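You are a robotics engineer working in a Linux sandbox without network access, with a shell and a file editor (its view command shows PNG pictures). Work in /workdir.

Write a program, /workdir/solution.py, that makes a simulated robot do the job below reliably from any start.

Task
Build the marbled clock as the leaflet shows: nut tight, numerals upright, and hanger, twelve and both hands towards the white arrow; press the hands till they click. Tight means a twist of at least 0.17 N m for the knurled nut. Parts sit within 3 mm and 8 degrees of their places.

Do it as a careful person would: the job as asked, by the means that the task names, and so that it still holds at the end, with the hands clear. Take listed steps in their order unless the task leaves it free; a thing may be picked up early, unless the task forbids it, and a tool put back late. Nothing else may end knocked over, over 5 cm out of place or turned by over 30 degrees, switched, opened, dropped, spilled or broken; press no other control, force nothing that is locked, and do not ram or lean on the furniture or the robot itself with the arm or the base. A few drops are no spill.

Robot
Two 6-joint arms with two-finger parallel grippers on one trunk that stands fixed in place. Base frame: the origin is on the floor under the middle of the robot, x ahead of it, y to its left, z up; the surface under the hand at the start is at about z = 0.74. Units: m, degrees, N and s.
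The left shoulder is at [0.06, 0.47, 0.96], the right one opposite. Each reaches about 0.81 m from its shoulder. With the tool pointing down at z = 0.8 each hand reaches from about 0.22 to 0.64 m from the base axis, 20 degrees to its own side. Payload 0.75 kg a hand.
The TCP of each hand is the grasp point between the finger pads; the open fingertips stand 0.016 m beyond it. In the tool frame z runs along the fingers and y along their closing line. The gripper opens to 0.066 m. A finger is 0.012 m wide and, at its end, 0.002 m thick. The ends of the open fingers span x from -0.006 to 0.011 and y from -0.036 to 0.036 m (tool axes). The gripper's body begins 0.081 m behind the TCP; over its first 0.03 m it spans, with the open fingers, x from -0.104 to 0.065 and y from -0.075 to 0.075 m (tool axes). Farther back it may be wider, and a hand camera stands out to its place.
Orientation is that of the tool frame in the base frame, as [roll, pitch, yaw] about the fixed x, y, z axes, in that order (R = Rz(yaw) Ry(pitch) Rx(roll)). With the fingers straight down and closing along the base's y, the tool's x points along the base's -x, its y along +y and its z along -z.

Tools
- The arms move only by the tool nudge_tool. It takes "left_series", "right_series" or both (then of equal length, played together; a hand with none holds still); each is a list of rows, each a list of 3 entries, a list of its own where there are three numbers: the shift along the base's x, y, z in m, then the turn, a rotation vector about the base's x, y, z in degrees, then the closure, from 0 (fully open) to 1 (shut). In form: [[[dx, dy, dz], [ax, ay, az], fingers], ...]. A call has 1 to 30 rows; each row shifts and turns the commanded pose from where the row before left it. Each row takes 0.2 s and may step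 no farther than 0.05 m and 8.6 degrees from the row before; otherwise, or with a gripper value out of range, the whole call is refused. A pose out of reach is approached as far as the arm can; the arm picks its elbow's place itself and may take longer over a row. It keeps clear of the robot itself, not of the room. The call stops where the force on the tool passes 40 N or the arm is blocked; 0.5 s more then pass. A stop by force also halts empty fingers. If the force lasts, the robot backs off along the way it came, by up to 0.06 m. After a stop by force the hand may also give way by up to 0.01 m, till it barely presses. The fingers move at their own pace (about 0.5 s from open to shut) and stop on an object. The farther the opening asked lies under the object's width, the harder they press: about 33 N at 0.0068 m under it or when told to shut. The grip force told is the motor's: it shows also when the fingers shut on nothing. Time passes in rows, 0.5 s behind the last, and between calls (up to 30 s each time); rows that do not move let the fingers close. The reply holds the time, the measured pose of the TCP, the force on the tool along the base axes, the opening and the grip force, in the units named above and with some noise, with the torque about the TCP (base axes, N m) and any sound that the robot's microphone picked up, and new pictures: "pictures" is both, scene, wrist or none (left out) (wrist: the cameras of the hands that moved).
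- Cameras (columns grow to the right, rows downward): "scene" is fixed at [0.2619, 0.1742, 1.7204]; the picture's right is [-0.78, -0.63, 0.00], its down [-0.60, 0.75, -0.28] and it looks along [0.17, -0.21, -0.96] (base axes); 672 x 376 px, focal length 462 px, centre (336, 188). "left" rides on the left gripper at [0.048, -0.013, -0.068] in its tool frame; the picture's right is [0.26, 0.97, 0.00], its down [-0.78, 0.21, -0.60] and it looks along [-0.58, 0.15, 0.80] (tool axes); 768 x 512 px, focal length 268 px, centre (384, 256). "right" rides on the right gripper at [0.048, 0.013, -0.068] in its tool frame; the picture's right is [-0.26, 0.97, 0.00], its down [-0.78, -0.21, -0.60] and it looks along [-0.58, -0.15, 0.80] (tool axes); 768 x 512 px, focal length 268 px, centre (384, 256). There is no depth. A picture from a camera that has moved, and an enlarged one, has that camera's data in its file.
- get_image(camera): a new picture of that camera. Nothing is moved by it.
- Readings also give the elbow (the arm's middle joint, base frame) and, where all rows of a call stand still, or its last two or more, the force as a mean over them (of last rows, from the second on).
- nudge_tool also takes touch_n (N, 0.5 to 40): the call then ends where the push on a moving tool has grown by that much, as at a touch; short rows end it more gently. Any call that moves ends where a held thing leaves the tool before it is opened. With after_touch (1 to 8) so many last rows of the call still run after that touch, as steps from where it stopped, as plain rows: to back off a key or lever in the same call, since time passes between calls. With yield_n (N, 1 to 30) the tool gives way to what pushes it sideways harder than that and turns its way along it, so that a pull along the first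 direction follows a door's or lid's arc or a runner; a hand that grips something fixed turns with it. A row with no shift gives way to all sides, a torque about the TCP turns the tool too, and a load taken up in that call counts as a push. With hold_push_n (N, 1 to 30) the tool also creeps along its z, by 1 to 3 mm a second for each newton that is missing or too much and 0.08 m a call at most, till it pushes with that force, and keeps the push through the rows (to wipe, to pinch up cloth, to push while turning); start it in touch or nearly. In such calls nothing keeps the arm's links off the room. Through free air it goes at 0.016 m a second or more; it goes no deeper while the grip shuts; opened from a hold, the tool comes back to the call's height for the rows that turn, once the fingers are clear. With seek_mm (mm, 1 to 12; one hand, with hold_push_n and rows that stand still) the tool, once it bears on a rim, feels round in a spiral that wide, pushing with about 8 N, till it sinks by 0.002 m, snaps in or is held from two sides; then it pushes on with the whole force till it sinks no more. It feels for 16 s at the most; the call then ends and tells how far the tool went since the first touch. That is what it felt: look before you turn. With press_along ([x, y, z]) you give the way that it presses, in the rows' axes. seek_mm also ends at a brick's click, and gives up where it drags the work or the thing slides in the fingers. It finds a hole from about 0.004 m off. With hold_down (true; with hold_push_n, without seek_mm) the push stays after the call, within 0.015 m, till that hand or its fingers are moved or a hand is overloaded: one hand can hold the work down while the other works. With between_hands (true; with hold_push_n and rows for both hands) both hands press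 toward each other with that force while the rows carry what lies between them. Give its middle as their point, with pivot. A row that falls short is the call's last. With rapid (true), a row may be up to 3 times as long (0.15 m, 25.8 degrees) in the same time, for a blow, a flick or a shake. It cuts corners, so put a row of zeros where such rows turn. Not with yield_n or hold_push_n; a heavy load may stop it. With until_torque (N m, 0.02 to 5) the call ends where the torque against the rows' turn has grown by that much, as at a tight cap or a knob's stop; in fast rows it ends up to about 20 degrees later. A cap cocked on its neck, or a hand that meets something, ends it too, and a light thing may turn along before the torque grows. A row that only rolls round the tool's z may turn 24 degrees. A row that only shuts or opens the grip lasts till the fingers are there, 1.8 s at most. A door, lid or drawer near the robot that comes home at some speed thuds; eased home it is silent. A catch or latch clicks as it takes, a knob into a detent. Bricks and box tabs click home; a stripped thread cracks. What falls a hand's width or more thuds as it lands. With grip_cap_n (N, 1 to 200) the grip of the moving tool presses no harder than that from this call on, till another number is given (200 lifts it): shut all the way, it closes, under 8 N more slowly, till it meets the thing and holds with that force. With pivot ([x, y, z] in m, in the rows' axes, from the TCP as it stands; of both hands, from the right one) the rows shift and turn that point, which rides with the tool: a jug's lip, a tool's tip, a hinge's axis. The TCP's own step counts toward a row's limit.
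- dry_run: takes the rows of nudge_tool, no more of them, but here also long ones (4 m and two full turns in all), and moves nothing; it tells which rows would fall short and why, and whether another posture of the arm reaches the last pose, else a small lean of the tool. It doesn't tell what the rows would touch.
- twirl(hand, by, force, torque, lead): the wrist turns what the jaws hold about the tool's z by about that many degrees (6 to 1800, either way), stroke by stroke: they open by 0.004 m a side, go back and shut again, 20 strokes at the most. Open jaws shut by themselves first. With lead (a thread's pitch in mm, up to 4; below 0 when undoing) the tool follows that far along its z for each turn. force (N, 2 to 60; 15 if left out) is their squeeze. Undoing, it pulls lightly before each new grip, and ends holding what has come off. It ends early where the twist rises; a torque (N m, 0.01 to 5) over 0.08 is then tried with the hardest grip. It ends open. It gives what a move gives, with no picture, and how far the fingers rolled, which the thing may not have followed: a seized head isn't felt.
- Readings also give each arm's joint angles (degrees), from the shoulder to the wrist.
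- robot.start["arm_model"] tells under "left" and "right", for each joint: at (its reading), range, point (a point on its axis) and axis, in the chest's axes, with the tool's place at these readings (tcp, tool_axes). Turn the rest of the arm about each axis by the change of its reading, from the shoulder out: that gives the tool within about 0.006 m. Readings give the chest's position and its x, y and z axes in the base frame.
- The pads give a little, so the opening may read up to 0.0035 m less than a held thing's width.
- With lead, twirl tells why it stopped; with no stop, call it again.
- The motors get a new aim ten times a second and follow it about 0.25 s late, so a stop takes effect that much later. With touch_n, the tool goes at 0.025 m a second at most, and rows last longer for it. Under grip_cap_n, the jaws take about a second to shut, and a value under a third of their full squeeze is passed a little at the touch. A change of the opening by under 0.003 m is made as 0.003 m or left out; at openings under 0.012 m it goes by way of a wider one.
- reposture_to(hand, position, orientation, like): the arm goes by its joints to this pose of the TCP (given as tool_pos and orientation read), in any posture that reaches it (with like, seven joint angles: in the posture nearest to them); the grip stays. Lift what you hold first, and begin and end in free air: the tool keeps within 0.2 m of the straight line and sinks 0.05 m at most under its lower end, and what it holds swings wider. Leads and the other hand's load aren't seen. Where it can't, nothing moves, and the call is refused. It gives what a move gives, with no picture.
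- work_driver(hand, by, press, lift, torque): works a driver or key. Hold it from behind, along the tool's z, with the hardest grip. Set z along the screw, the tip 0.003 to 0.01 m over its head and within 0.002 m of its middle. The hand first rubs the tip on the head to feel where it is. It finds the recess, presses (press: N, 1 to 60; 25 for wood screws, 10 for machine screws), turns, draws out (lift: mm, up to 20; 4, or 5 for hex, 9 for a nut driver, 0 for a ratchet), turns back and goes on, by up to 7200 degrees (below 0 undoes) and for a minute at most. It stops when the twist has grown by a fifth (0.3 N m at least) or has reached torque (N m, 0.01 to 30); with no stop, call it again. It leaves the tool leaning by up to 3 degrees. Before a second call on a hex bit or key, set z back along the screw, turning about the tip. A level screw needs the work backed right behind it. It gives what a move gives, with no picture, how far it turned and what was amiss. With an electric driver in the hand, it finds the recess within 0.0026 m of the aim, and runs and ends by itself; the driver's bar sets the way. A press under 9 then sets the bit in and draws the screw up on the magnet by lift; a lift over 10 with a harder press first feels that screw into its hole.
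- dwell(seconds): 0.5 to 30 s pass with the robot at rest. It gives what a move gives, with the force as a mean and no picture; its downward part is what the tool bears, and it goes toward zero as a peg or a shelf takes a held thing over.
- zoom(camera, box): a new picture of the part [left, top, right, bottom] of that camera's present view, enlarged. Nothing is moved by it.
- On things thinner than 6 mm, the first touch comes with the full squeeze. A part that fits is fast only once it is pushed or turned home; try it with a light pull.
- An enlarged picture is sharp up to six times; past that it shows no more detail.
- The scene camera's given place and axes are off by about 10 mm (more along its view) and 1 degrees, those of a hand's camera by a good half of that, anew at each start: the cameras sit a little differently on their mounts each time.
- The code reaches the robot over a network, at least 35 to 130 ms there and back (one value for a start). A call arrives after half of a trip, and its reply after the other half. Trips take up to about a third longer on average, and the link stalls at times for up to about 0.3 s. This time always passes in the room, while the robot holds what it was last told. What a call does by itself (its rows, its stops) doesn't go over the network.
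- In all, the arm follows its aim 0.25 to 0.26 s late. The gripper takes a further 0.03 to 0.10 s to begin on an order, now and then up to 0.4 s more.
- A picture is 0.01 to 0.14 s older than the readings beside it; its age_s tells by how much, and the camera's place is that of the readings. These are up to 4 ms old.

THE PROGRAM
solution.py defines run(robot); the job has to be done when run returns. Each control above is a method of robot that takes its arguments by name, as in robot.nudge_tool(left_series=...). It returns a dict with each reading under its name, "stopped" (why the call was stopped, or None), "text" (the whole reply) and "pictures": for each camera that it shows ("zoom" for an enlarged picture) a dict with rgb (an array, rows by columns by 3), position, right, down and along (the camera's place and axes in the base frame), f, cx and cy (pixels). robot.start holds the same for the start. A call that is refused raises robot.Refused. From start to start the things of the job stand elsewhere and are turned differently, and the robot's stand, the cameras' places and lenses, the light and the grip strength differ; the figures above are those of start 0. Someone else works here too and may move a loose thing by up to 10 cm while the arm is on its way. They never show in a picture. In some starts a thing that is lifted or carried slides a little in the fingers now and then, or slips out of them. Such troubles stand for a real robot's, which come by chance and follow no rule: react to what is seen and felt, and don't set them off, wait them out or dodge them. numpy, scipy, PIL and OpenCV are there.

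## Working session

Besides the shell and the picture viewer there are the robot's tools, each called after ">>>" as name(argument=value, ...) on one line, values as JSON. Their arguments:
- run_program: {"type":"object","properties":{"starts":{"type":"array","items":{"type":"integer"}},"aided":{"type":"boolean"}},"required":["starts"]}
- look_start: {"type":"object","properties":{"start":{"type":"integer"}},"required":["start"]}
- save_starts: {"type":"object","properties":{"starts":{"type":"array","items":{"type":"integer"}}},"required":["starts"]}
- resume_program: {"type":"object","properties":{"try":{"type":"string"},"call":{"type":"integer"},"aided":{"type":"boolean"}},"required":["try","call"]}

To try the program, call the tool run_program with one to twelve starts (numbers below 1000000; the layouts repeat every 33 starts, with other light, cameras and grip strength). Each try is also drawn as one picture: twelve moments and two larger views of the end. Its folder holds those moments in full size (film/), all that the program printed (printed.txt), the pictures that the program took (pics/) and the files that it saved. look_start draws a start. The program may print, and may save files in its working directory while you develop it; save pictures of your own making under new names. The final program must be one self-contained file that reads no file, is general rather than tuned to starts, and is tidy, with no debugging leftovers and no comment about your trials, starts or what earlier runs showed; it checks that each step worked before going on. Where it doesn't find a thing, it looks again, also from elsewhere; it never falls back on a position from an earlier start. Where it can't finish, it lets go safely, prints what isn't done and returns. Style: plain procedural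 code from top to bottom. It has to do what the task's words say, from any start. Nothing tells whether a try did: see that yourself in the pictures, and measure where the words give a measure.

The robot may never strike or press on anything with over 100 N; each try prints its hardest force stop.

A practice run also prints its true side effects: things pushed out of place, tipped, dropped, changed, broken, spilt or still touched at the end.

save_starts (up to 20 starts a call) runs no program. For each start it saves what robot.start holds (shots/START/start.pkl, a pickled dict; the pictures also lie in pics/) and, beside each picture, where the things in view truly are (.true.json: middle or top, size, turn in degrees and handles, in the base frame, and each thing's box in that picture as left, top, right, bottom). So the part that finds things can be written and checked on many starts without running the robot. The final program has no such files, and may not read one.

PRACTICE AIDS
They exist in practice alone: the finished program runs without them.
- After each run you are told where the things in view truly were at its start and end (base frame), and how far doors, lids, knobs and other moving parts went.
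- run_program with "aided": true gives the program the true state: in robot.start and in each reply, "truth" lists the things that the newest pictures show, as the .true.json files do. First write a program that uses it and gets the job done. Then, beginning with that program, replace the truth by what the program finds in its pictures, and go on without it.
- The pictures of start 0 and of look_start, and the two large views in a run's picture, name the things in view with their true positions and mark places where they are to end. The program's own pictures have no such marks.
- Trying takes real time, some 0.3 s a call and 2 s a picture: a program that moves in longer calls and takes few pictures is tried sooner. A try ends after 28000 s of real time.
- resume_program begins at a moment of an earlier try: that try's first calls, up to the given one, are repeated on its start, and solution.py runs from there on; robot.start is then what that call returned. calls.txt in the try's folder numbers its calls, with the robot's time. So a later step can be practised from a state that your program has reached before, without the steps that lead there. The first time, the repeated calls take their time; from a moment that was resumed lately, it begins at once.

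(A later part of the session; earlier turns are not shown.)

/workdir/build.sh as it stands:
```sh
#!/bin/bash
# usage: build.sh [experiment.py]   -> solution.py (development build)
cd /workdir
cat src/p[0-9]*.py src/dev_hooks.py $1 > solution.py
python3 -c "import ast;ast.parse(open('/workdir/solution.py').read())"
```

View /workdir/runs/059_start3020/film.png

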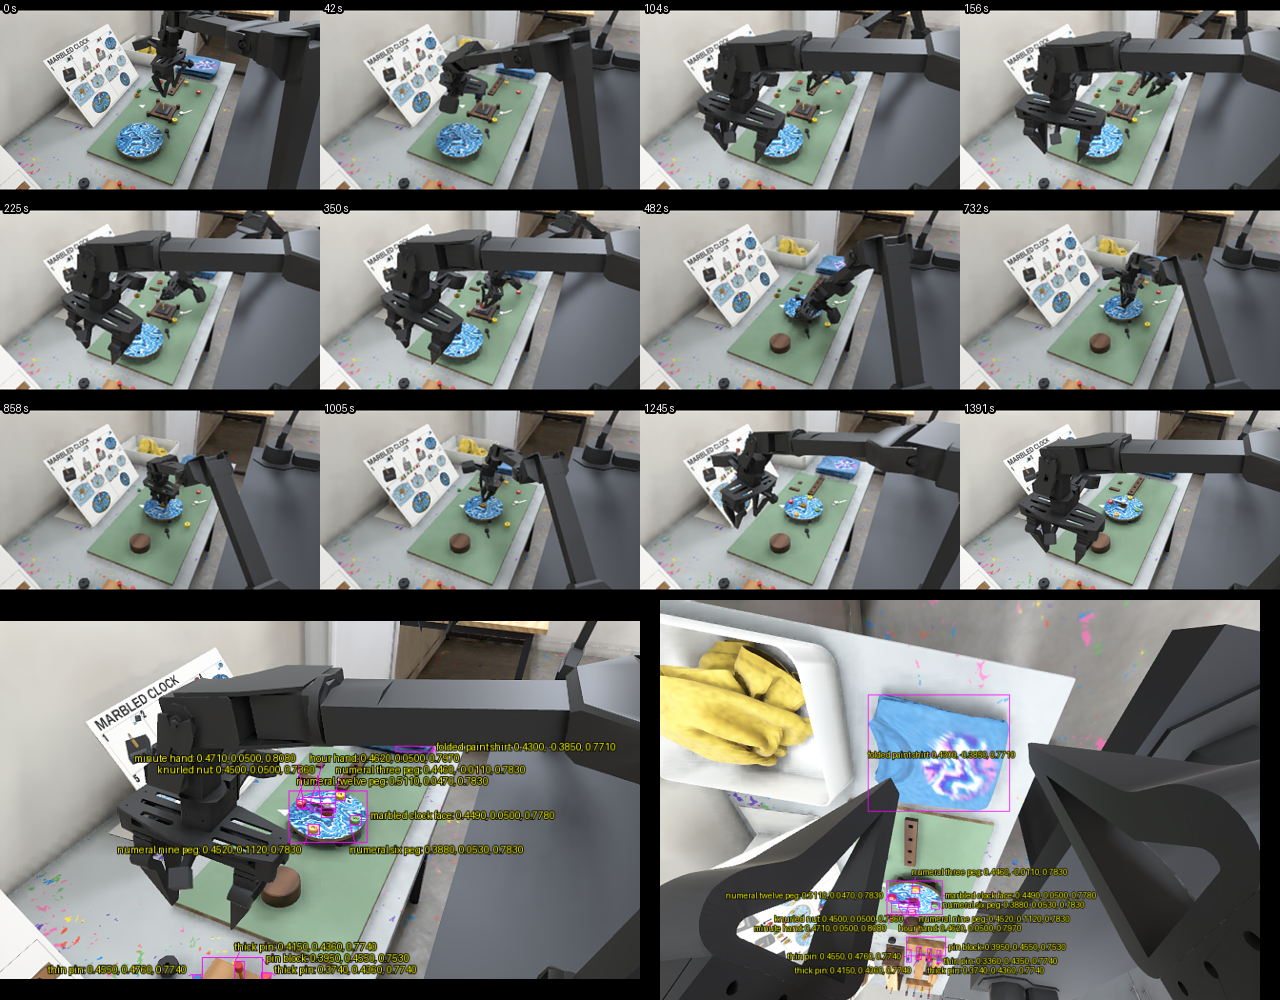

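>>> run_program(starts=[3027,3028,3029,3030,3031,3032,3033,3034,3035,3036,3039,3041])

```text
start 3027: the program ran to its end; ended at 1340 s after 1038 calls; force stops 0; side effects: none; picture: runs/060_start3027/film.png
truly, at the start (base frame, m): clock hanger middle [0.605, -0.135, 0.761], turned -90.0 degrees; rubber washer middle [0.605, -0.2, 0.761], turned 90.0 degrees; marbled clock face middle [0.5, 0.205, 0.786], turned -65.0 degrees; numeral twelve peg middle [0.439, -0.245, 0.76], turned -21.0 degrees; numeral three peg middle [0.395, -0.269, 0.76], turned 160.0 degrees; numeral six peg middle [0.656, -0.08, 0.76], turned 163.0 degrees; numeral nine peg middle [0.376, -0.078, 0.76], turned -36.0 degrees; knurled nut middle [0.547, -0.246, 0.756], turned -53.0 degrees; hour hand middle [0.407, 0.12, 0.756], turned -163.0 degrees; minute hand middle [0.38, 0.048, 0.757], turned -119.0 degrees; folded paint shirt middle [0.48, -0.435, 0.771], turned -89.0 degrees; clock movement middle [0.5, 0.0, 0.78], turned -90.0 degrees; green lesson board middle [0.5, 0.0, 0.761], turned -90.0 degrees; thin pin middle [0.386, 0.385, 0.774], turned 90.0 degrees; folded paint shirt middle [0.49, -0.431, 0.75], turned -91.0 degrees; thick pin middle [0.424, 0.385, 0.774], turned 90.0 degrees
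truly, at the end (base frame, m): marbled clock face middle [0.499, 0.0, 0.778], turned -90.0 degrees; numeral twelve peg middle [0.561, -0.001, 0.783], turned -90.0 degrees; numeral three peg middle [0.499, -0.062, 0.783], turned -90.0 degrees; numeral six peg middle [0.438, 0.0, 0.783], turned -90.0 degrees; numeral nine peg middle [0.499, 0.061, 0.783], turned -90.0 degrees; knurled nut middle [0.5, -0.001, 0.786], turned -32.0 degrees; hour hand middle [0.512, 0.0, 0.797], turned -88.0 degrees; minute hand middle [0.521, -0.001, 0.808], turned -90.0 degrees; thick pin middle [0.385, 0.424, 0.774], turned 90.0 degrees; thin pin middle [0.386, 0.385, 0.774], turned 90.0 degrees; thick pin middle [0.424, 0.385, 0.774], turned 90.0 degrees; thick pin middle [0.465, 0.386, 0.774], turned 90.0 degrees; folded paint shirt middle [0.48, -0.435, 0.771], turned -89.0 degrees; pin block middle [0.445, 0.405, 0.753], turned -90.0 degrees; folded paint shirt middle [0.49, -0.431, 0.75], turned -91.0 degrees; comb handle middle [0.382, 0.68, 0.772], turned -90.0 degrees
The clock is built.

start 3028: the program ran to its end; ended at 1530 s after 1093 calls; force stops 0; side effects: none; picture: runs/060_start3028/film.png
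truly, at the start (base frame, m): clock hanger middle [0.555, -0.085, 0.761], turned -90.0 degrees; rubber washer middle [0.555, -0.15, 0.761], turned 90.0 degrees; marbled clock face middle [0.45, 0.255, 0.786], turned -65.0 degrees; numeral twelve peg middle [0.411, -0.022, 0.76], turned 1.0 degrees; numeral three peg middle [0.291, 0.058, 0.76], turned 63.0 degrees; numeral six peg middle [0.542, 0.011, 0.76], turned -5.0 degrees; numeral nine peg middle [0.624, -0.253, 0.748], turned 75.0 degrees; knurled nut middle [0.438, -0.219, 0.756], turned 86.0 degrees; hour hand middle [0.347, -0.139, 0.756], turned -32.0 degrees; minute hand middle [0.318, -0.008, 0.757], turned 176.0 degrees; clock movement middle [0.45, 0.05, 0.78], turned -90.0 degrees; folded paint shirt middle [0.43, -0.385, 0.771], turned -89.0 degrees; green lesson board middle [0.45, 0.05, 0.761], turned -90.0 degrees; folded paint shirt middle [0.44, -0.38, 0.75], turned -91.0 degrees; thin pin middle [0.336, 0.435, 0.774], turned 90.0 degrees; thick pin middle [0.374, 0.436, 0.774], turned 90.0 degrees
truly, at the end (base frame, m): marbled clock face middle [0.45, 0.05, 0.778], turned -89.0 degrees; numeral twelve peg middle [0.512, 0.05, 0.783], turned -89.0 degrees; numeral three peg middle [0.451, -0.012, 0.783], turned -89.0 degrees; numeral six peg middle [0.389, 0.049, 0.783], turned -89.0 degrees; numeral nine peg middle [0.45, 0.112, 0.783], turned -89.0 degrees; knurled nut middle [0.45, 0.05, 0.786], turned 121.0 degrees; hour hand middle [0.462, 0.05, 0.797], turned -90.0 degrees; minute hand middle [0.471, 0.05, 0.808], turned -90.0 degrees; thin pin middle [0.455, 0.476, 0.774], turned 90.0 degrees; thick pin middle [0.335, 0.474, 0.774], turned 90.0 degrees; thin pin middle [0.336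, 0.435, 0.774], turned 90.0 degrees; thick pin middle [0.374, 0.436, 0.774], turned 90.0 degrees; thick pin middle [0.415, 0.436, 0.774], turned 90.0 degrees; pin block middle [0.395, 0.455, 0.753], turned -90.0 degrees; folded paint shirt middle [0.43, -0.385, 0.771], turned -89.0 degrees; folded paint shirt middle [0.44, -0.38, 0.75], turned -91.0 degrees
The clock is built.

start 3029: the program ran to its end; ended at 1620 s after 1197 calls; force stops 1, the hardest at 40 N; side effects: none; picture: runs/060_start3029/film.png
truly, at the start (base frame, m): clock hanger middle [0.505, -0.035, 0.761], turned -90.0 degrees; rubber washer middle [0.505, -0.1, 0.761], turned 90.0 degrees; marbled clock face middle [0.4, 0.305, 0.786], turned -65.0 degrees; numeral twelve peg middle [0.368, -0.063, 0.76], turned 56.0 degrees; numeral three peg middle [0.32, -0.039, 0.76], turned -61.0 degrees; numeral six peg middle [0.481, 0.008, 0.76], turned -134.0 degrees; numeral nine peg middle [0.594, -0.053, 0.748], turned 41.0 degrees; knurled nut middle [0.356, -0.119, 0.756], turned 78.0 degrees; hour hand middle [0.307, 0.156, 0.756], turned 49.0 degrees; minute hand middle [0.276, 0.26, 0.757], turned -26.0 degrees; clock movement middle [0.4, 0.1, 0.78], turned -90.0 degrees; green lesson board middle [0.4, 0.1, 0.761], turned -90.0 degrees; thick pin middle [0.365, 0.486, 0.774], turned 90.0 degrees; thick pin middle [0.324, 0.486, 0.774], turned 90.0 degrees; thin pin middle [0.286, 0.485, 0.774], turned 90.0 degrees; thin pin middle [0.405, 0.526, 0.774], turned 90.0 degrees
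truly, at the end (base frame, m): marbled clock face middle [0.401, 0.1, 0.778], turned -90.0 degrees; numeral twelve peg middle [0.463, 0.1, 0.783], turned -91.0 degrees; numeral three peg middle [0.401, 0.039, 0.783], turned -90.0 degrees; numeral six peg middle [0.339, 0.101, 0.783], turned -90.0 degrees; numeral nine peg middle [0.401, 0.162, 0.783], turned -90.0 degrees; knurled nut middle [0.4, 0.1, 0.786], turned 102.0 degrees; hour hand middle [0.412, 0.1, 0.797], turned -90.0 degrees; minute hand middle [0.421, 0.1, 0.808], turned -91.0 degrees; thin pin middle [0.405, 0.526, 0.774], turned 90.0 degrees; thick pin middle [0.365, 0.486, 0.774], turned 90.0 degrees; thick pin middle [0.324, 0.486, 0.774], turned 90.0 degrees; thin pin middle [0.286, 0.485, 0.774], turned 90.0 degrees; pin block middle [0.345, 0.505, 0.753], turned -90.0 degrees; clamp knob middle [0.485, 0.505, 0.749], turned 90.0 degrees; folded paint shirt middle [0.38, -0.335, 0.771], turned -89.0 degrees; folded paint shirt middle [0.39, -0.33, 0.75], turned -91.0 degrees
A part has slipped from the fingers: hanger
A part has slipped from the fingers: hanger
The clock is built.

start 3030: the program ran to its end; ended at 1446 s after 1106 calls; force stops 0; side effects: none; picture: runs/060_start3030/film.png
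truly, at the start (base frame, m): clock hanger middle [0.605, -0.035, 0.761], turned -90.0 degrees; rubber washer middle [0.605, -0.1, 0.761], turned 90.0 degrees; marbled clock face middle [0.5, 0.305, 0.786], turned -65.0 degrees; numeral twelve peg middle [0.444, 0.112, 0.76], turned -150.0 degrees; numeral three peg middle [0.431, 0.159, 0.76], turned -24.0 degrees; numeral six peg middle [0.553, -0.124, 0.76], turned -129.0 degrees; numeral nine peg middle [0.403, -0.14, 0.76], turned 44.0 degrees; knurled nut middle [0.448, -0.121, 0.756], turned 36.0 degrees; hour hand middle [0.369, 0.102, 0.756], turned 149.0 degrees; minute hand middle [0.471, 0.021, 0.757], turned 119.0 degrees; clock movement middle [0.5, 0.1, 0.78], turned -90.0 degrees; green lesson board middle [0.5, 0.1, 0.761], turned -90.0 degrees; folded paint shirt middle [0.48, -0.335, 0.771], turned -89.0 degrees; folded paint shirt middle [0.49, -0.331, 0.75], turned -91.0 degrees; thin pin middle [0.386, 0.485, 0.774], turned 90.0 degrees; thick pin middle [0.424, 0.485, 0.774], turned 90.0 degrees
truly, at the end (base frame, m): marbled clock face middle [0.499, 0.099, 0.778], turned -91.0 degrees; numeral twelve peg middle [0.561, 0.099, 0.783], turned -91.0 degrees; numeral three peg middle [0.498, 0.038, 0.783], turned -91.0 degrees; numeral six peg middle [0.437, 0.1, 0.783], turned -91.0 degrees; numeral nine peg middle [0.5, 0.161, 0.783], turned -91.0 degrees; knurled nut middle [0.5, 0.1, 0.786], turned 54.0 degrees; hour hand middle [0.512, 0.1, 0.797], turned -89.0 degrees; minute hand middle [0.521, 0.1, 0.808], turned -88.0 degrees; thin pin middle [0.386, 0.485, 0.774], turned 90.0 degrees; thick pin middle [0.385, 0.524, 0.774], turned 90.0 degrees; thick pin middle [0.424, 0.485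, 0.774], turned 90.0 degrees; thick pin middle [0.465, 0.486, 0.774], turned 90.0 degrees; guide peg middle [0.424, 0.525, 0.765], turned 90.0 degrees; pin block middle [0.445, 0.505, 0.753], turned -90.0 degrees; folded paint shirt middle [0.48, -0.335, 0.771], turned -89.0 degrees; clamp knob middle [0.585, 0.505, 0.749], turned 90.0 degrees
The clock is built.

start 3031: the program ran to its end; ended at 1470 s after 1119 calls; force stops 0; side effects: none; picture: runs/060_start3031/film.png
truly, at the start (base frame, m): clock hanger middle [0.555, -0.085, 0.761], turned -90.0 degrees; rubber washer middle [0.555, -0.15, 0.761], turned 90.0 degrees; marbled clock face middle [0.45, 0.255, 0.786], turned -65.0 degrees; numeral twelve peg middle [0.515, -0.048, 0.76], turned 9.0 degrees; numeral three peg middle [0.422, -0.184, 0.76], turned 98.0 degrees; numeral six peg middle [0.294, -0.173, 0.76], turned -65.0 degrees; numeral nine peg middle [0.351, 0.016, 0.76], turned -169.0 degrees; knurled nut middle [0.609, -0.144, 0.756], turned 81.0 degrees; hour hand middle [0.422, -0.115, 0.756], turned 63.0 degrees; minute hand middle [0.303, 0.049, 0.757], turned -23.0 degrees; clock movement middle [0.45, 0.05, 0.78], turned -90.0 degrees; green lesson board middle [0.45, 0.05, 0.761], turned -90.0 degrees; folded paint shirt middle [0.43, -0.385, 0.771], turned -89.0 degrees; thin pin middle [0.336, 0.435, 0.774], turned 90.0 degrees; folded paint shirt middle [0.44, -0.381, 0.75], turned -91.0 degrees; thick pin middle [0.374, 0.435, 0.774], turned 90.0 degrees
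truly, at the end (base frame, m): marbled clock face middle [0.451, 0.048, 0.778], turned -91.0 degrees; numeral twelve peg middle [0.513, 0.047, 0.783], turned -91.0 degrees; numeral three peg middle [0.45, -0.014, 0.783], turned -91.0 degrees; numeral six peg middle [0.389, 0.049, 0.783], turned -92.0 degrees; numeral nine peg middle [0.452, 0.11, 0.783], turned -91.0 degrees; knurled nut middle [0.45, 0.049, 0.786], turned 76.0 degrees; hour hand middle [0.462, 0.049, 0.797], turned -90.0 degrees; minute hand middle [0.471, 0.049, 0.808], turned -89.0 degrees; thin pin middle [0.416, 0.475, 0.774], turned 90.0 degrees; thin pin middle [0.455, 0.476, 0.774], turned 90.0 degrees; thin pin middle [0.336, 0.435, 0.774], turned 90.0 degrees; thick pin middle [0.374, 0.435, 0.774], turned 90.0 degrees; thick pin middle [0.415, 0.436, 0.774], turned 90.0 degrees; pin block middle [0.395, 0.455, 0.753], turned -90.0 degrees; folded paint shirt middle [0.43, -0.385, 0.771], turned -89.0 degrees; folded paint shirt middle [0.44, -0.381, 0.75], turned -91.0 degrees
A part has slipped from the fingers: hour
The clock is built.

start 3032: the program ran to its end; ended at 1329 s after 964 calls; force stops 0; side effects: none; picture: runs/060_start3032/film.png
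truly, at the start (base frame, m): clock hanger middle [0.505, -0.135, 0.761], turned -90.0 degrees; rubber washer middle [0.505, -0.2, 0.761], turned 90.0 degrees; marbled clock face middle [0.4, 0.205, 0.786], turned -65.0 degrees; numeral twelve peg middle [0.592, -0.266, 0.748], turned -176.0 degrees; numeral three peg middle [0.609, -0.063, 0.748], turned -111.0 degrees; numeral six peg middle [0.365, -0.062, 0.76], turned 175.0 degrees; numeral nine peg middle [0.448, -0.067, 0.76], turned -27.0 degrees; knurled nut middle [0.315, -0.078, 0.756], turned -135.0 degrees; hour hand middle [0.374, -0.207, 0.756], turned -44.0 degrees; minute hand middle [0.455, 0.093, 0.757], turned 7.0 degrees; clock movement middle [0.4, 0.0, 0.78], turned -90.0 degrees; green lesson board middle [0.4, 0.0, 0.761], turned -90.0 degrees; thick pin middle [0.365, 0.386, 0.774], turned 90.0 degrees; thick pin middle [0.324, 0.386, 0.774], turned 90.0 degrees; thin pin middle [0.286, 0.385, 0.774], turned 90.0 degrees; thin pin middle [0.366, 0.425, 0.774], turned 90.0 degrees
truly, at the end (base frame, m): 
Not done: numeral twelve in its socket, numeral three in its socket, numeral six in its socket, numeral nine in its socket, hour hand pressed on, minute hand pressed on.

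start 3033: the program ran to its end; ended at 1382 s after 1063 calls; force stops 0; side effects: none; picture: runs/060_start3033/film.png
truly, at the start (base frame, m): clock hanger middle [0.505, -0.135, 0.761], turned -90.0 degrees; rubber washer middle [0.505, -0.2, 0.761], turned 90.0 degrees; marbled clock face middle [0.4, 0.205, 0.786], turned -65.0 degrees; numeral twelve peg middle [0.466, 0.056, 0.76], turned 126.0 degrees; numeral three peg middle [0.33, 0.017, 0.76], turned -85.0 degrees; numeral six peg middle [0.46, -0.232, 0.76], turned -34.0 degrees; numeral nine peg middle [0.312, -0.063, 0.76], turned -82.0 degrees; knurled nut middle [0.421, -0.1, 0.756], turned 52.0 degrees; hour hand middle [0.368, -0.131, 0.756], turned -174.0 degrees; minute hand middle [0.296, 0.115, 0.757], turned 123.0 degrees; clock movement middle [0.4, 0.0, 0.78], turned -90.0 degrees; green lesson board middle [0.4, 0.0, 0.761], turned -90.0 degrees; thick pin middle [0.365, 0.386, 0.774], turned 90.0 degrees; thick pin middle [0.324, 0.385, 0.774], turned 90.0 degrees; thin pin middle [0.286, 0.385, 0.774], turned 90.0 degrees; thin pin middle [0.366, 0.425, 0.774], turned 90.0 degrees
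truly, at the end (base frame, m): marbled clock face middle [0.4, 0.001, 0.778], turned -91.0 degrees; numeral twelve peg middle [0.462, 0.0, 0.783], turned -90.0 degrees; numeral three peg middle [0.399, -0.061, 0.783], turned -91.0 degrees; numeral six peg middle [0.338, 0.002, 0.783], turned -90.0 degrees; numeral nine peg middle [0.401, 0.063, 0.783], turned -91.0 degrees; knurled nut middle [0.399, 0.001, 0.786], turned 162.0 degrees; hour hand middle [0.411, 0.0, 0.797], turned -92.0 degrees; minute hand middle [0.42, 0.001, 0.808], turned -90.0 degrees; thin pin middle [0.405, 0.426, 0.774], turned 90.0 degrees; folded paint shirt middle [0.38, -0.435, 0.771], turned -89.0 degrees; thick pin middle [0.365, 0.386, 0.774], turned 90.0 degrees; thick pin middle [0.285, 0.424, 0.774], turned 90.0 degrees; thick pin middle [0.324, 0.385, 0.774], turned 90.0 degrees; thin pin middle [0.286, 0.385, 0.774], turned 90.0 degrees; folded paint shirt middle [0.39, -0.431, 0.75], turned -91.0 degrees; pin block middle [0.345, 0.405, 0.753], turned -90.0 degrees
The clock is built.

start 3034: the program ran to its end; ended at 1366 s after 979 calls; force stops 0; side effects: none; picture: runs/060_start3034/film.png
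truly, at the start (base frame, m): clock hanger middle [0.505, -0.135, 0.761], turned -90.0 degrees; rubber washer middle [0.505, -0.2, 0.761], turned 90.0 degrees; marbled clock face middle [0.4, 0.205, 0.786], turned -65.0 degrees; numeral twelve peg middle [0.552, -0.187, 0.76], turned -27.0 degrees; numeral three peg middle [0.279, -0.083, 0.76], turned -54.0 degrees; numeral six peg middle [0.551, -0.041, 0.76], turned 46.0 degrees; numeral nine peg middle [0.349, 0.108, 0.76], turned -134.0 degrees; knurled nut middle [0.572, -0.122, 0.752], turned -98.0 degrees; hour hand middle [0.503, 0.069, 0.756], turned -78.0 degrees; minute hand middle [0.301, -0.023, 0.757], turned 75.0 degrees; clock movement middle [0.4, 0.0, 0.78], turned -90.0 degrees; green lesson board middle [0.4, 0.0, 0.761], turned -90.0 degrees; thin pin middle [0.286, 0.385, 0.774], turned 90.0 degrees; thick pin middle [0.324, 0.385, 0.774], turned 90.0 degrees; thick pin middle [0.365, 0.386, 0.774], turned 90.0 degrees; thin pin middle [0.366, 0.425, 0.774], turned 90.0 degrees
truly, at the end (base frame, m): marbled clock face middle [0.4, 0.0, 0.778], turned -90.0 degrees; numeral twelve peg middle [0.462, 0.0, 0.783], turned -90.0 degrees; numeral three peg middle [0.4, -0.062, 0.783], turned -90.0 degrees; numeral six peg middle [0.338, 0.001, 0.783], turned -90.0 degrees; numeral nine peg middle [0.4, 0.062, 0.783], turned -91.0 degrees; knurled nut middle [0.4, 0.0, 0.786], turned -46.0 degrees; hour hand middle [0.412, 0.0, 0.797], turned -89.0 degrees; minute hand middle [0.421, 0.001, 0.808], turned -89.0 degrees; thick pin middle [0.365, 0.386, 0.774], turned 90.0 degrees; folded paint shirt middle [0.38, -0.435, 0.771], turned -89.0 degrees; thick pin middle [0.285, 0.424, 0.774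], turned 90.0 degrees; thick pin middle [0.324, 0.385, 0.774], turned 90.0 degrees; thin pin middle [0.286, 0.385, 0.774], turned 90.0 degrees; folded paint shirt middle [0.39, -0.431, 0.75], turned -91.0 degrees; pin block middle [0.345, 0.405, 0.753], turned -90.0 degrees; comb bar middle [0.475, 0.68, 0.826], turned -90.0 degrees
The clock is built.

start 3035: the program ran to its end; ended at 1381 s after 1003 calls; force stops 0; side effects: none; picture: runs/060_start3035/film.png
truly, at the start (base frame, m): clock hanger middle [0.605, -0.135, 0.761], turned -90.0 degrees; rubber washer middle [0.605, -0.2, 0.761], turned 90.0 degrees; marbled clock face middle [0.5, 0.205, 0.786], turned -65.0 degrees; numeral twelve peg middle [0.447, -0.082, 0.76], turned 137.0 degrees; numeral three peg middle [0.391, 0.03, 0.76], turned 97.0 degrees; numeral six peg middle [0.599, -0.278, 0.76], turned -37.0 degrees; numeral nine peg middle [0.384, 0.14, 0.76], turned 76.0 degrees; knurled nut middle [0.383, -0.016, 0.756], turned 35.0 degrees; hour hand middle [0.435, -0.26, 0.756], turned 55.0 degrees; minute hand middle [0.601, -0.07, 0.757], turned -102.0 degrees; clock movement middle [0.5, 0.0, 0.78], turned -90.0 degrees; green lesson board middle [0.5, 0.0, 0.761], turned -90.0 degrees; thin pin middle [0.386, 0.385, 0.774], turned 90.0 degrees; thick pin middle [0.424, 0.385, 0.774], turned 90.0 degrees; folded paint shirt middle [0.48, -0.435, 0.771], turned -89.0 degrees; thick pin middle [0.465, 0.386, 0.774], turned 90.0 degrees
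truly, at the end (base frame, m): marbled clock face middle [0.501, 0.0, 0.778], turned -89.0 degrees; numeral twelve peg middle [0.562, 0.001, 0.783], turned -89.0 degrees; numeral three peg middle [0.502, -0.062, 0.783], turned -89.0 degrees; numeral six peg middle [0.439, -0.001, 0.783], turned -89.0 degrees; numeral nine peg middle [0.5, 0.061, 0.783], turned -90.0 degrees; knurled nut middle [0.5, 0.0, 0.786], turned -34.0 degrees; hour hand middle [0.512, 0.0, 0.797], turned -91.0 degrees; minute hand middle [0.521, 0.001, 0.808], turned -89.0 degrees; thin pin middle [0.386, 0.385, 0.774], turned 90.0 degrees; thick pin middle [0.424, 0.385, 0.774], turned 90.0 degrees; thick pin middle [0.465, 0.386, 0.774], turned 90.0 degrees; folded paint shirt middle [0.48, -0.435, 0.771], turned -89.0 degrees; pin block middle [0.445, 0.405, 0.753], turned -90.0 degrees; folded paint shirt middle [0.49, -0.431, 0.75], turned -91.0 degrees; comb handle middle [0.382, 0.68, 0.772], turned -90.0 degrees; cork strip middle [0.458, 0.68, 0.754], turned -90.0 degrees
The clock is built.

start 3036: the program ran to its end; ended at 1282 s after 915 calls; force stops 0; side effects: none; picture: runs/060_start3036/film.png
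truly, at the start (base frame, m): clock hanger middle [0.555, -0.185, 0.761], turned -90.0 degrees; rubber washer middle [0.555, -0.25, 0.761], turned 90.0 degrees; marbled clock face middle [0.45, 0.155, 0.786], turned -65.0 degrees; numeral twelve peg middle [0.531, -0.129, 0.76], turned 15.0 degrees; numeral three peg middle [0.606, -0.08, 0.76], turned -137.0 degrees; numeral six peg middle [0.366, -0.193, 0.76], turned 20.0 degrees; numeral nine peg middle [0.356, -0.129, 0.76], turned 64.0 degrees; knurled nut middle [0.454, -0.15, 0.756], turned -58.0 degrees; hour hand middle [0.307, -0.202, 0.756], turned -98.0 degrees; minute hand middle [0.543, -0.045, 0.757], turned 10.0 degrees; clock movement middle [0.45, -0.05, 0.78], turned -90.0 degrees; green lesson board middle [0.45, -0.05, 0.761], turned -90.0 degrees; folded paint shirt middle [0.43, -0.485, 0.771], turned -89.0 degrees; thin pin middle [0.336, 0.335, 0.774], turned 90.0 degrees; folded paint shirt middle [0.44, -0.481, 0.75], turned -91.0 degrees; thick pin middle [0.374, 0.335, 0.774], turned 90.0 degrees
truly, at the end (base frame, m): marbled clock face middle [0.45, -0.05, 0.778], turned -91.0 degrees; numeral twelve peg middle [0.512, -0.052, 0.783], turned -91.0 degrees; numeral three peg middle [0.449, -0.112, 0.783], turned -91.0 degrees; numeral six peg middle [0.388, -0.049, 0.783], turned -91.0 degrees; numeral nine peg middle [0.451, 0.012, 0.783], turned -92.0 degrees; knurled nut middle [0.449, -0.051, 0.786], turned 171.0 degrees; hour hand middle [0.461, -0.051, 0.797], turned -91.0 degrees; minute hand middle [0.47, -0.051, 0.808], turned -91.0 degrees; folded paint shirt middle [0.43, -0.485, 0.771], turned -89.0 degrees; thin pin middle [0.455, 0.376, 0.774], turned 90.0 degrees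; folded paint shirt middle [0.44, -0.481, 0.75], turned -91.0 degrees; thin pin middle [0.336, 0.335, 0.774], turned 90.0 degrees; thick pin middle [0.374, 0.335, 0.774], turned 90.0 degrees; thick pin middle [0.415, 0.336, 0.774], turned 90.0 degrees; comb bar middle [0.525, 0.63, 0.826], turned -90.0 degrees; comb handle middle [0.332, 0.63, 0.772], turned -90.0 degrees
The clock is built.

start 3039: the program ran to its end; ended at 1438 s after 1067 calls; force stops 1, the hardest at 40 N; side effects: none; picture: runs/060_start3039/film.png
truly, at the start (base frame, m): clock hanger middle [0.555, -0.085, 0.761], turned -90.0 degrees; rubber washer middle [0.555, -0.15, 0.761], turned 90.0 degrees; marbled clock face middle [0.45, 0.255, 0.786], turned -65.0 degrees; numeral twelve peg middle [0.563, 0.052, 0.76], turned 19.0 degrees; numeral three peg middle [0.564, 0.126, 0.76], turned 31.0 degrees; numeral six peg middle [0.594, -0.026, 0.76], turned -48.0 degrees; numeral nine peg middle [0.502, -0.158, 0.76], turned 88.0 degrees; knurled nut middle [0.363, 0.023, 0.756], turned 11.0 degrees; hour hand middle [0.305, -0.003, 0.756], turned 176.0 degrees; minute hand middle [0.308, 0.08, 0.757], turned -129.0 degrees; clock movement middle [0.45, 0.05, 0.78], turned -90.0 degrees; green lesson board middle [0.45, 0.05, 0.761], turned -90.0 degrees; thin pin middle [0.336, 0.435, 0.774], turned 90.0 degrees; thick pin middle [0.374, 0.435, 0.774], turned 90.0 degrees; thick pin middle [0.415, 0.436, 0.774], turned 90.0 degrees; thin pin middle [0.416, 0.475, 0.774], turned 90.0 degrees
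truly, at the end (base frame, m): marbled clock face middle [0.451, 0.05, 0.778], turned -89.0 degrees; numeral twelve peg middle [0.512, 0.05, 0.783], turned -89.0 degrees; numeral three peg middle [0.451, -0.012, 0.783], turned -89.0 degrees; numeral six peg middle [0.389, 0.049, 0.783], turned -89.0 degrees; numeral nine peg middle [0.45, 0.111, 0.783], turned -90.0 degrees; knurled nut middle [0.45, 0.05, 0.786], turned 11.0 degrees; hour hand middle [0.462, 0.05, 0.797], turned -88.0 degrees; minute hand middle [0.471, 0.051, 0.808], turned -88.0 degrees; thin pin middle [0.416, 0.475, 0.774], turned 90.0 degrees; thin pin middle [0.455, 0.476, 0.774], turned 90.0 degrees; thick pin middle [0.335, 0.474, 0.774], turned 90.0 degrees; thin pin middle [0.336, 0.435, 0.774], turned 90.0 degrees; thick pin middle [0.374, 0.435, 0.774], turned 90.0 degrees; thick pin middle [0.415, 0.436, 0.774], turned 90.0 degrees; pin block middle [0.395, 0.455, 0.753], turned -90.0 degrees; folded paint shirt middle [0.43, -0.385, 0.771], turned -89.0 degrees
The clock is built.

start 3041: the program ran to its end; ended at 1379 s after 1032 calls; force stops 0; side effects: none; picture: runs/060_start3041/film.png
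truly, at the start (base frame, m): clock hanger middle [0.555, -0.085, 0.761], turned -90.0 degrees; rubber washer middle [0.555, -0.15, 0.761], turned 90.0 degrees; marbled clock face middle [0.45, 0.255, 0.786], turned -65.0 degrees; numeral twelve peg middle [0.36, 0.132, 0.76], turned -3.0 degrees; numeral three peg middle [0.671, -0.21, 0.748], turned -166.0 degrees; numeral six peg middle [0.303, -0.034, 0.76], turned -146.0 degrees; numeral nine peg middle [0.497, -0.097, 0.76], turned -60.0 degrees; knurled nut middle [0.527, -0.233, 0.756], turned 119.0 degrees; hour hand middle [0.526, 0.039, 0.756], turned -21.0 degrees; minute hand middle [0.48, 0.117, 0.757], turned -100.0 degrees; clock movement middle [0.45, 0.05, 0.78], turned -90.0 degrees; green lesson board middle [0.45, 0.05, 0.761], turned -90.0 degrees; thin pin middle [0.336, 0.435, 0.774], turned 90.0 degrees; thick pin middle [0.374, 0.435, 0.774], turned 90.0 degrees; thick pin middle [0.415, 0.436, 0.774], turned 90.0 degrees; thin pin middle [0.416, 0.475, 0.774], turned 90.0 degrees
truly, at the end (base frame, m): marbled clock face middle [0.45, 0.049, 0.778], turned -92.0 degrees; numeral twelve peg middle [0.512, 0.047, 0.783], turned -92.0 degrees; numeral three peg middle [0.448, -0.012, 0.783], turned -92.0 degrees; numeral six peg middle [0.389, 0.051, 0.783], turned -92.0 degrees; numeral nine peg middle [0.452, 0.111, 0.783], turned -92.0 degrees; knurled nut middle [0.45, 0.05, 0.786], turned -163.0 degrees; hour hand middle [0.462, 0.049, 0.797], turned -92.0 degrees; minute hand middle [0.471, 0.05, 0.808], turned -89.0 degrees; thin pin middle [0.455, 0.476, 0.774], turned 90.0 degrees; thick pin middle [0.335, 0.474, 0.774], turned 90.0 degrees; thin pin middle [0.336, 0.435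, 0.774], turned 90.0 degrees; thick pin middle [0.374, 0.435, 0.774], turned 90.0 degrees; thick pin middle [0.415, 0.436, 0.774], turned 90.0 degrees; pin block middle [0.395, 0.455, 0.753], turned -90.0 degrees; folded paint shirt middle [0.43, -0.385, 0.771], turned -89.0 degrees; folded paint shirt middle [0.44, -0.381, 0.75], turned -91.0 degrees
The clock is built.
```

```bash
cd /workdir && md5sum solution.py && ls runs/060_start3032 && cat runs/060_start3032/printed.txt && head -3 runs/060_start3032/calls.txt | cut -c1-250 && wc -l runs/060_start3032/calls.txt && ls runs/060_start3032/pics | tail -5; cat dev/sheet.py; grep -n -i "stop" runs/060_start3029/calls.txt runs/060_start3039/calls.txt | cut -c1-250 | head
```

```text
9a3365606b2ddf7f39c3c435b3e7d014  solution.py
calls.txt
film
film.png
pics
printed.txt
solution.py
Not done: numeral twelve in its socket, numeral three in its socket, numeral six in its socket, numeral nine in its socket, hour hand pressed on, minute hand pressed on.
1 0.8 s nudge_tool
2 1.7 s reposture_to
3 5.3 s nudge_tool
964 runs/060_start3032/calls.txt
989_zoom.png
992_right.json
992_right.png
993_zoom.json
993_zoom.png
# sheet.py run first last ncols width [kind]   contact sheet of a final-build run by call number
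import sys,glob,cv2,numpy as np,os
run,a,b,nc,w=sys.argv[1],*map(int,sys.argv[2:6]);kind=sys.argv[6] if len(sys.argv)>6 else ''
F=sorted(glob.glob('/workdir/runs/%s/pics/*.png'%run),key=lambda f:int(os.path.basename(f).split('_')[0]))
F=[f for f in F if not os.path.basename(f).startswith('000')]
C=[l.split() for l in open('/workdir/runs/%s/calls.txt'%run) if l.split()[-1] in('get_image','zoom')]
ims=[]
for f,c in zip(F,C):
    if a<=int(c[0])<=b and kind in c[-1]:
        im=cv2.resize(cv2.imread(f),(w,w*2//3),interpolation=cv2.INTER_AREA);t='%s %ds'%(c[0],float(c[1]))
        cv2.putText(im,t,(2,11),0,.38,(0,0,0),3,cv2.LINE_AA);cv2.putText(im,t,(2,11),0,.38,(0,255,255),1,cv2.LINE_AA);ims.append(im)
print(len(ims));ims+=[0*ims[0]]*(-len(ims)%nc)
cv2.imwrite('/workdir/pics/'+(sys.argv[7] if len(sys.argv)>7 else 'a.png'),np.vstack([np.hstack(ims[i:i+nc]) for i in range(0,len(ims),nc)]))
```

View /workdir/runs/060_start3032/film.png

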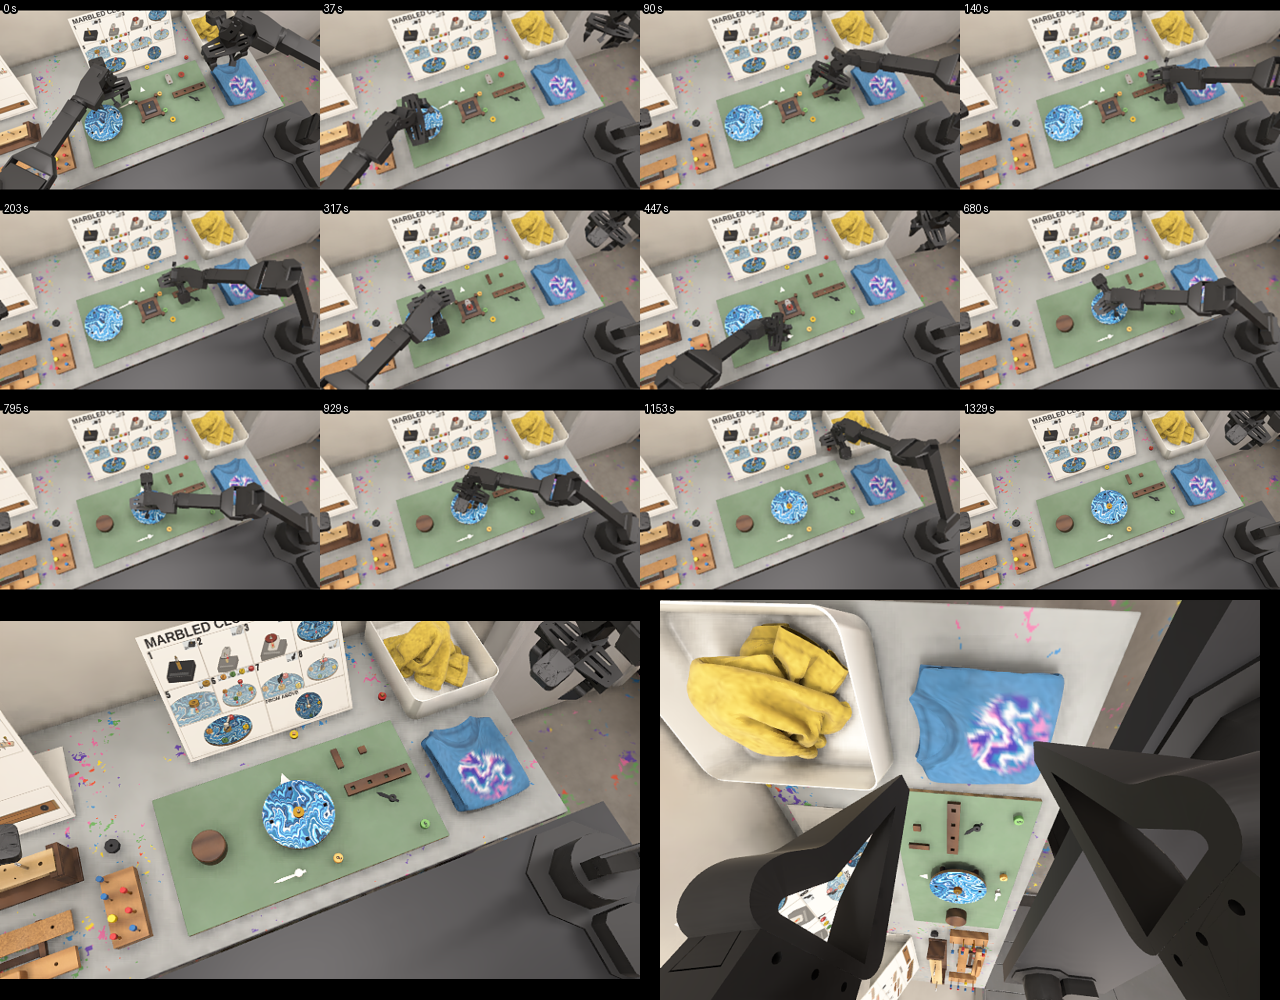

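```bash
cd /workdir && md5sum solution.py final_v3.txt && ls runs/060_start3032 | head -30 && cat runs/060_start3032/printed.txt && wc -l runs/060_start3032/calls.txt && sed -n 770,970p runs/060_start3032/calls.txt | cut -c1-150
```

```text
9a3365606b2ddf7f39c3c435b3e7d014  solution.py
9a3365606b2ddf7f39c3c435b3e7d014  final_v3.txt
calls.txt
film
film.png
pics
printed.txt
solution.py
Not done: numeral twelve in its socket, numeral three in its socket, numeral six in its socket, numeral nine in its socket, hour hand pressed on, minute hand pressed on.
964 runs/060_start3032/calls.txt
770 1023.0 s get_image
771 1023.2 s zoom
772 1026.6 s nudge_tool
773 1026.7 s get_image
774 1029.2 s nudge_tool
775 1029.3 s get_image
776 1032.0 s nudge_tool
777 1032.1 s get_image
778 1032.2 s zoom
779 1034.5 s nudge_tool
780 1034.6 s get_image
781 1034.8 s zoom
782 1043.6 s nudge_tool
783 1043.7 s get_image
784 1044.0 s zoom
785 1045.0 s nudge_tool
786 1046.7 s nudge_tool
787 1047.5 s nudge_tool
788 1048.3 s nudge_tool
789 1049.3 s nudge_tool
790 1051.1 s nudge_tool
791 1053.3 s nudge_tool
792 1055.3 s nudge_tool
793 1058.7 s nudge_tool
794 1058.8 s get_image
795 1059.2 s zoom
796 1061.2 s nudge_tool
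797 1061.3 s get_image
798 1061.5 s zoom
799 1070.5 s nudge_tool
800 1070.6 s get_image
801 1070.8 s zoom
802 1071.9 s nudge_tool
803 1073.5 s nudge_tool
804 1074.4 s nudge_tool
805 1075.2 s nudge_tool
806 1076.0 s nudge_tool
807 1077.8 s nudge_tool
808 1079.9 s nudge_tool
809 1081.9 s nudge_tool
810 1085.3 s nudge_tool
811 1085.4 s get_image
812 1085.8 s zoom
813 1087.9 s nudge_tool
814 1088.0 s get_image
815 1088.2 s zoom
816 1096.8 s nudge_tool
817 1096.9 s get_image
818 1097.1 s zoom
819 1098.2 s nudge_tool
820 1099.8 s nudge_tool
821 1100.7 s nudge_tool
822 1101.6 s nudge_tool
823 1102.4 s nudge_tool
824 1104.2 s nudge_tool
825 1108.0 s nudge_tool
826 1110.1 s nudge_tool
827 1113.3 s nudge_tool
828 1113.4 s get_image
829 1113.7 s zoom
830 1115.8 s nudge_tool
831 1115.9 s get_image
832 1116.0 s zoom
833 1125.9 s nudge_tool
834 1126.0 s get_image
835 1126.3 s zoom
836 1127.4 s nudge_tool
837 1129.0 s nudge_tool
838 1129.8 s nudge_tool
839 1130.7 s nudge_tool
840 1131.6 s nudge_tool
841 1133.4 s nudge_tool
842 1135.4 s nudge_tool
843 1137.5 s nudge_tool
844 1140.7 s nudge_tool
845 1140.8 s get_image
846 1141.2 s zoom
847 1143.4 s nudge_tool
848 1143.5 s get_image
849 1143.7 s zoom
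850 1152.6 s nudge_tool
851 1152.7 s get_image
852 1152.9 s zoom
853 1154.0 s nudge_tool
854 1155.6 s nudge_tool
855 1156.5 s nudge_tool
856 1157.3 s nudge_tool
857 1158.1 s nudge_tool
858 1159.9 s nudge_tool
859 1161.9 s nudge_tool
860 1164.0 s nudge_tool
861 1167.2 s nudge_tool
862 1167.3 s get_image
863 1167.6 s zoom
864 1169.7 s nudge_tool
865 1169.8 s get_image
866 1170.0 s zoom
867 1179.0 s nudge_tool
868 1179.1 s get_image
869 1179.3 s zoom
870 1180.4 s nudge_tool
871 1182.0 s nudge_tool
872 1182.8 s nudge_tool
873 1183.6 s nudge_tool
874 1184.5 s nudge_tool
875 1186.3 s nudge_tool
876 1188.3 s nudge_tool
877 1190.3 s nudge_tool
878 1193.8 s nudge_tool
879 1193.9 s get_image
880 1194.3 s zoom
881 1196.3 s nudge_tool
882 1196.4 s get_image
883 1196.7 s zoom
884 1204.7 s nudge_tool
885 1204.8 s get_image
886 1205.2 s zoom
887 1206.4 s nudge_tool
888 1208.0 s nudge_tool
889 1209.8 s nudge_tool
890 1213.4 s nudge_tool
891 1215.4 s nudge_tool
892 1217.9 s nudge_tool
893 1218.0 s get_image
894 1218.4 s zoom
895 1220.9 s nudge_tool
896 1221.0 s get_image
897 1221.2 s zoom
898 1230.5 s nudge_tool
899 1230.7 s get_image
900 1231.0 s zoom
901 1232.1 s nudge_tool
902 1233.7 s nudge_tool
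903 1234.5 s nudge_tool
904 1235.3 s nudge_tool
905 1237.2 s nudge_tool
906 1239.2 s nudge_tool
907 1241.2 s nudge_tool
908 1243.6 s nudge_tool
909 1243.8 s get_image
910 1244.1 s zoom
911 1246.5 s nudge_tool
912 1246.6 s get_image
913 1246.8 s zoom
914 1254.2 s nudge_tool
915 1254.2 s get_image
916 1254.5 s zoom
917 1255.6 s nudge_tool
918 1257.0 s nudge_tool
919 1257.9 s nudge_tool
920 1258.7 s nudge_tool
921 1259.5 s nudge_tool
922 1261.3 s nudge_tool
923 1263.3 s nudge_tool
924 1265.4 s nudge_tool
925 1268.2 s nudge_tool
926 1268.3 s get_image
927 1268.7 s zoom
928 1271.0 s nudge_tool
929 1271.1 s get_image
930 1271.3 s zoom
931 1279.9 s nudge_tool
932 1280.0 s get_image
933 1280.3 s zoom
934 1281.4 s nudge_tool
935 1282.9 s nudge_tool
936 1283.7 s nudge_tool
937 1284.6 s nudge_tool
938 1285.4 s nudge_tool
939 1287.2 s nudge_tool
940 1291.0 s nudge_tool
941 1293.0 s nudge_tool
942 1296.0 s nudge_tool
943 1296.1 s get_image
944 1296.5 s zoom
945 1298.7 s nudge_tool
946 1298.8 s get_image
947 1299.0 s zoom
948 1307.4 s nudge_tool
949 1307.5 s get_image
950 1307.8 s zoom
951 1308.9 s nudge_tool
952 1310.3 s nudge_tool
953 1311.2 s nudge_tool
954 1312.0 s nudge_tool
955 1313.8 s nudge_tool
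956 1316.0 s nudge_tool
957 1318.0 s nudge_tool
958 1321.0 s nudge_tool
959 1321.2 s get_image
960 1321.5 s zoom
961 1323.8 s nudge_tool
962 1323.9 s get_image
963 1324.1 s zoom
964 1328.9 s nudge_tool
```

```bash
cd /workdir && wc -l src/*.py && cat dev/sheet.py && cat dev.sh final.sh
```

```text
    67 src/dev_hooks.py
   180 src/p1_geom.py
   225 src/p2_move.py
   437 src/p3_calib.py
   169 src/p4_models.py
   276 src/p5_see.py
    59 src/p6_face.py
   153 src/p7_find.py
   235 src/p8_plan.py
   358 src/p9a_handle.py
   272 src/p9b_job.py
  2431 total
# sheet.py run first last ncols width [kind]   contact sheet of a final-build run by call number
import sys,glob,cv2,numpy as np,os
run,a,b,nc,w=sys.argv[1],*map(int,sys.argv[2:6]);kind=sys.argv[6] if len(sys.argv)>6 else ''
F=sorted(glob.glob('/workdir/runs/%s/pics/*.png'%run),key=lambda f:int(os.path.basename(f).split('_')[0]))
F=[f for f in F if not os.path.basename(f).startswith('000')]
C=[l.split() for l in open('/workdir/runs/%s/calls.txt'%run) if l.split()[-1] in('get_image','zoom')]
ims=[]
for f,c in zip(F,C):
    if a<=int(c[0])<=b and kind in c[-1]:
        im=cv2.resize(cv2.imread(f),(w,w*2//3),interpolation=cv2.INTER_AREA);t='%s %ds'%(c[0],float(c[1]))
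        cv2.putText(im,t,(2,11),0,.38,(0,0,0),3,cv2.LINE_AA);cv2.putText(im,t,(2,11),0,.38,(0,255,255),1,cv2.LINE_AA);ims.append(im)
print(len(ims));ims+=[0*ims[0]]*(-len(ims)%nc)
cv2.imwrite('/workdir/pics/'+(sys.argv[7] if len(sys.argv)>7 else 'a.png'),np.vstack([np.hstack(ims[i:i+nc]) for i in range(0,len(ims),nc)]))
#!/bin/bash
cd /workdir; ./build.sh "exp/common.py $1"
#!/bin/bash
# builds the final program; usage: final.sh [target]
cd /workdir
cat src/p[0-9]*.py | grep -v '#DEV' > ${1:-solution.py}
python3 dev/lint.py ${1:-solution.py}
```

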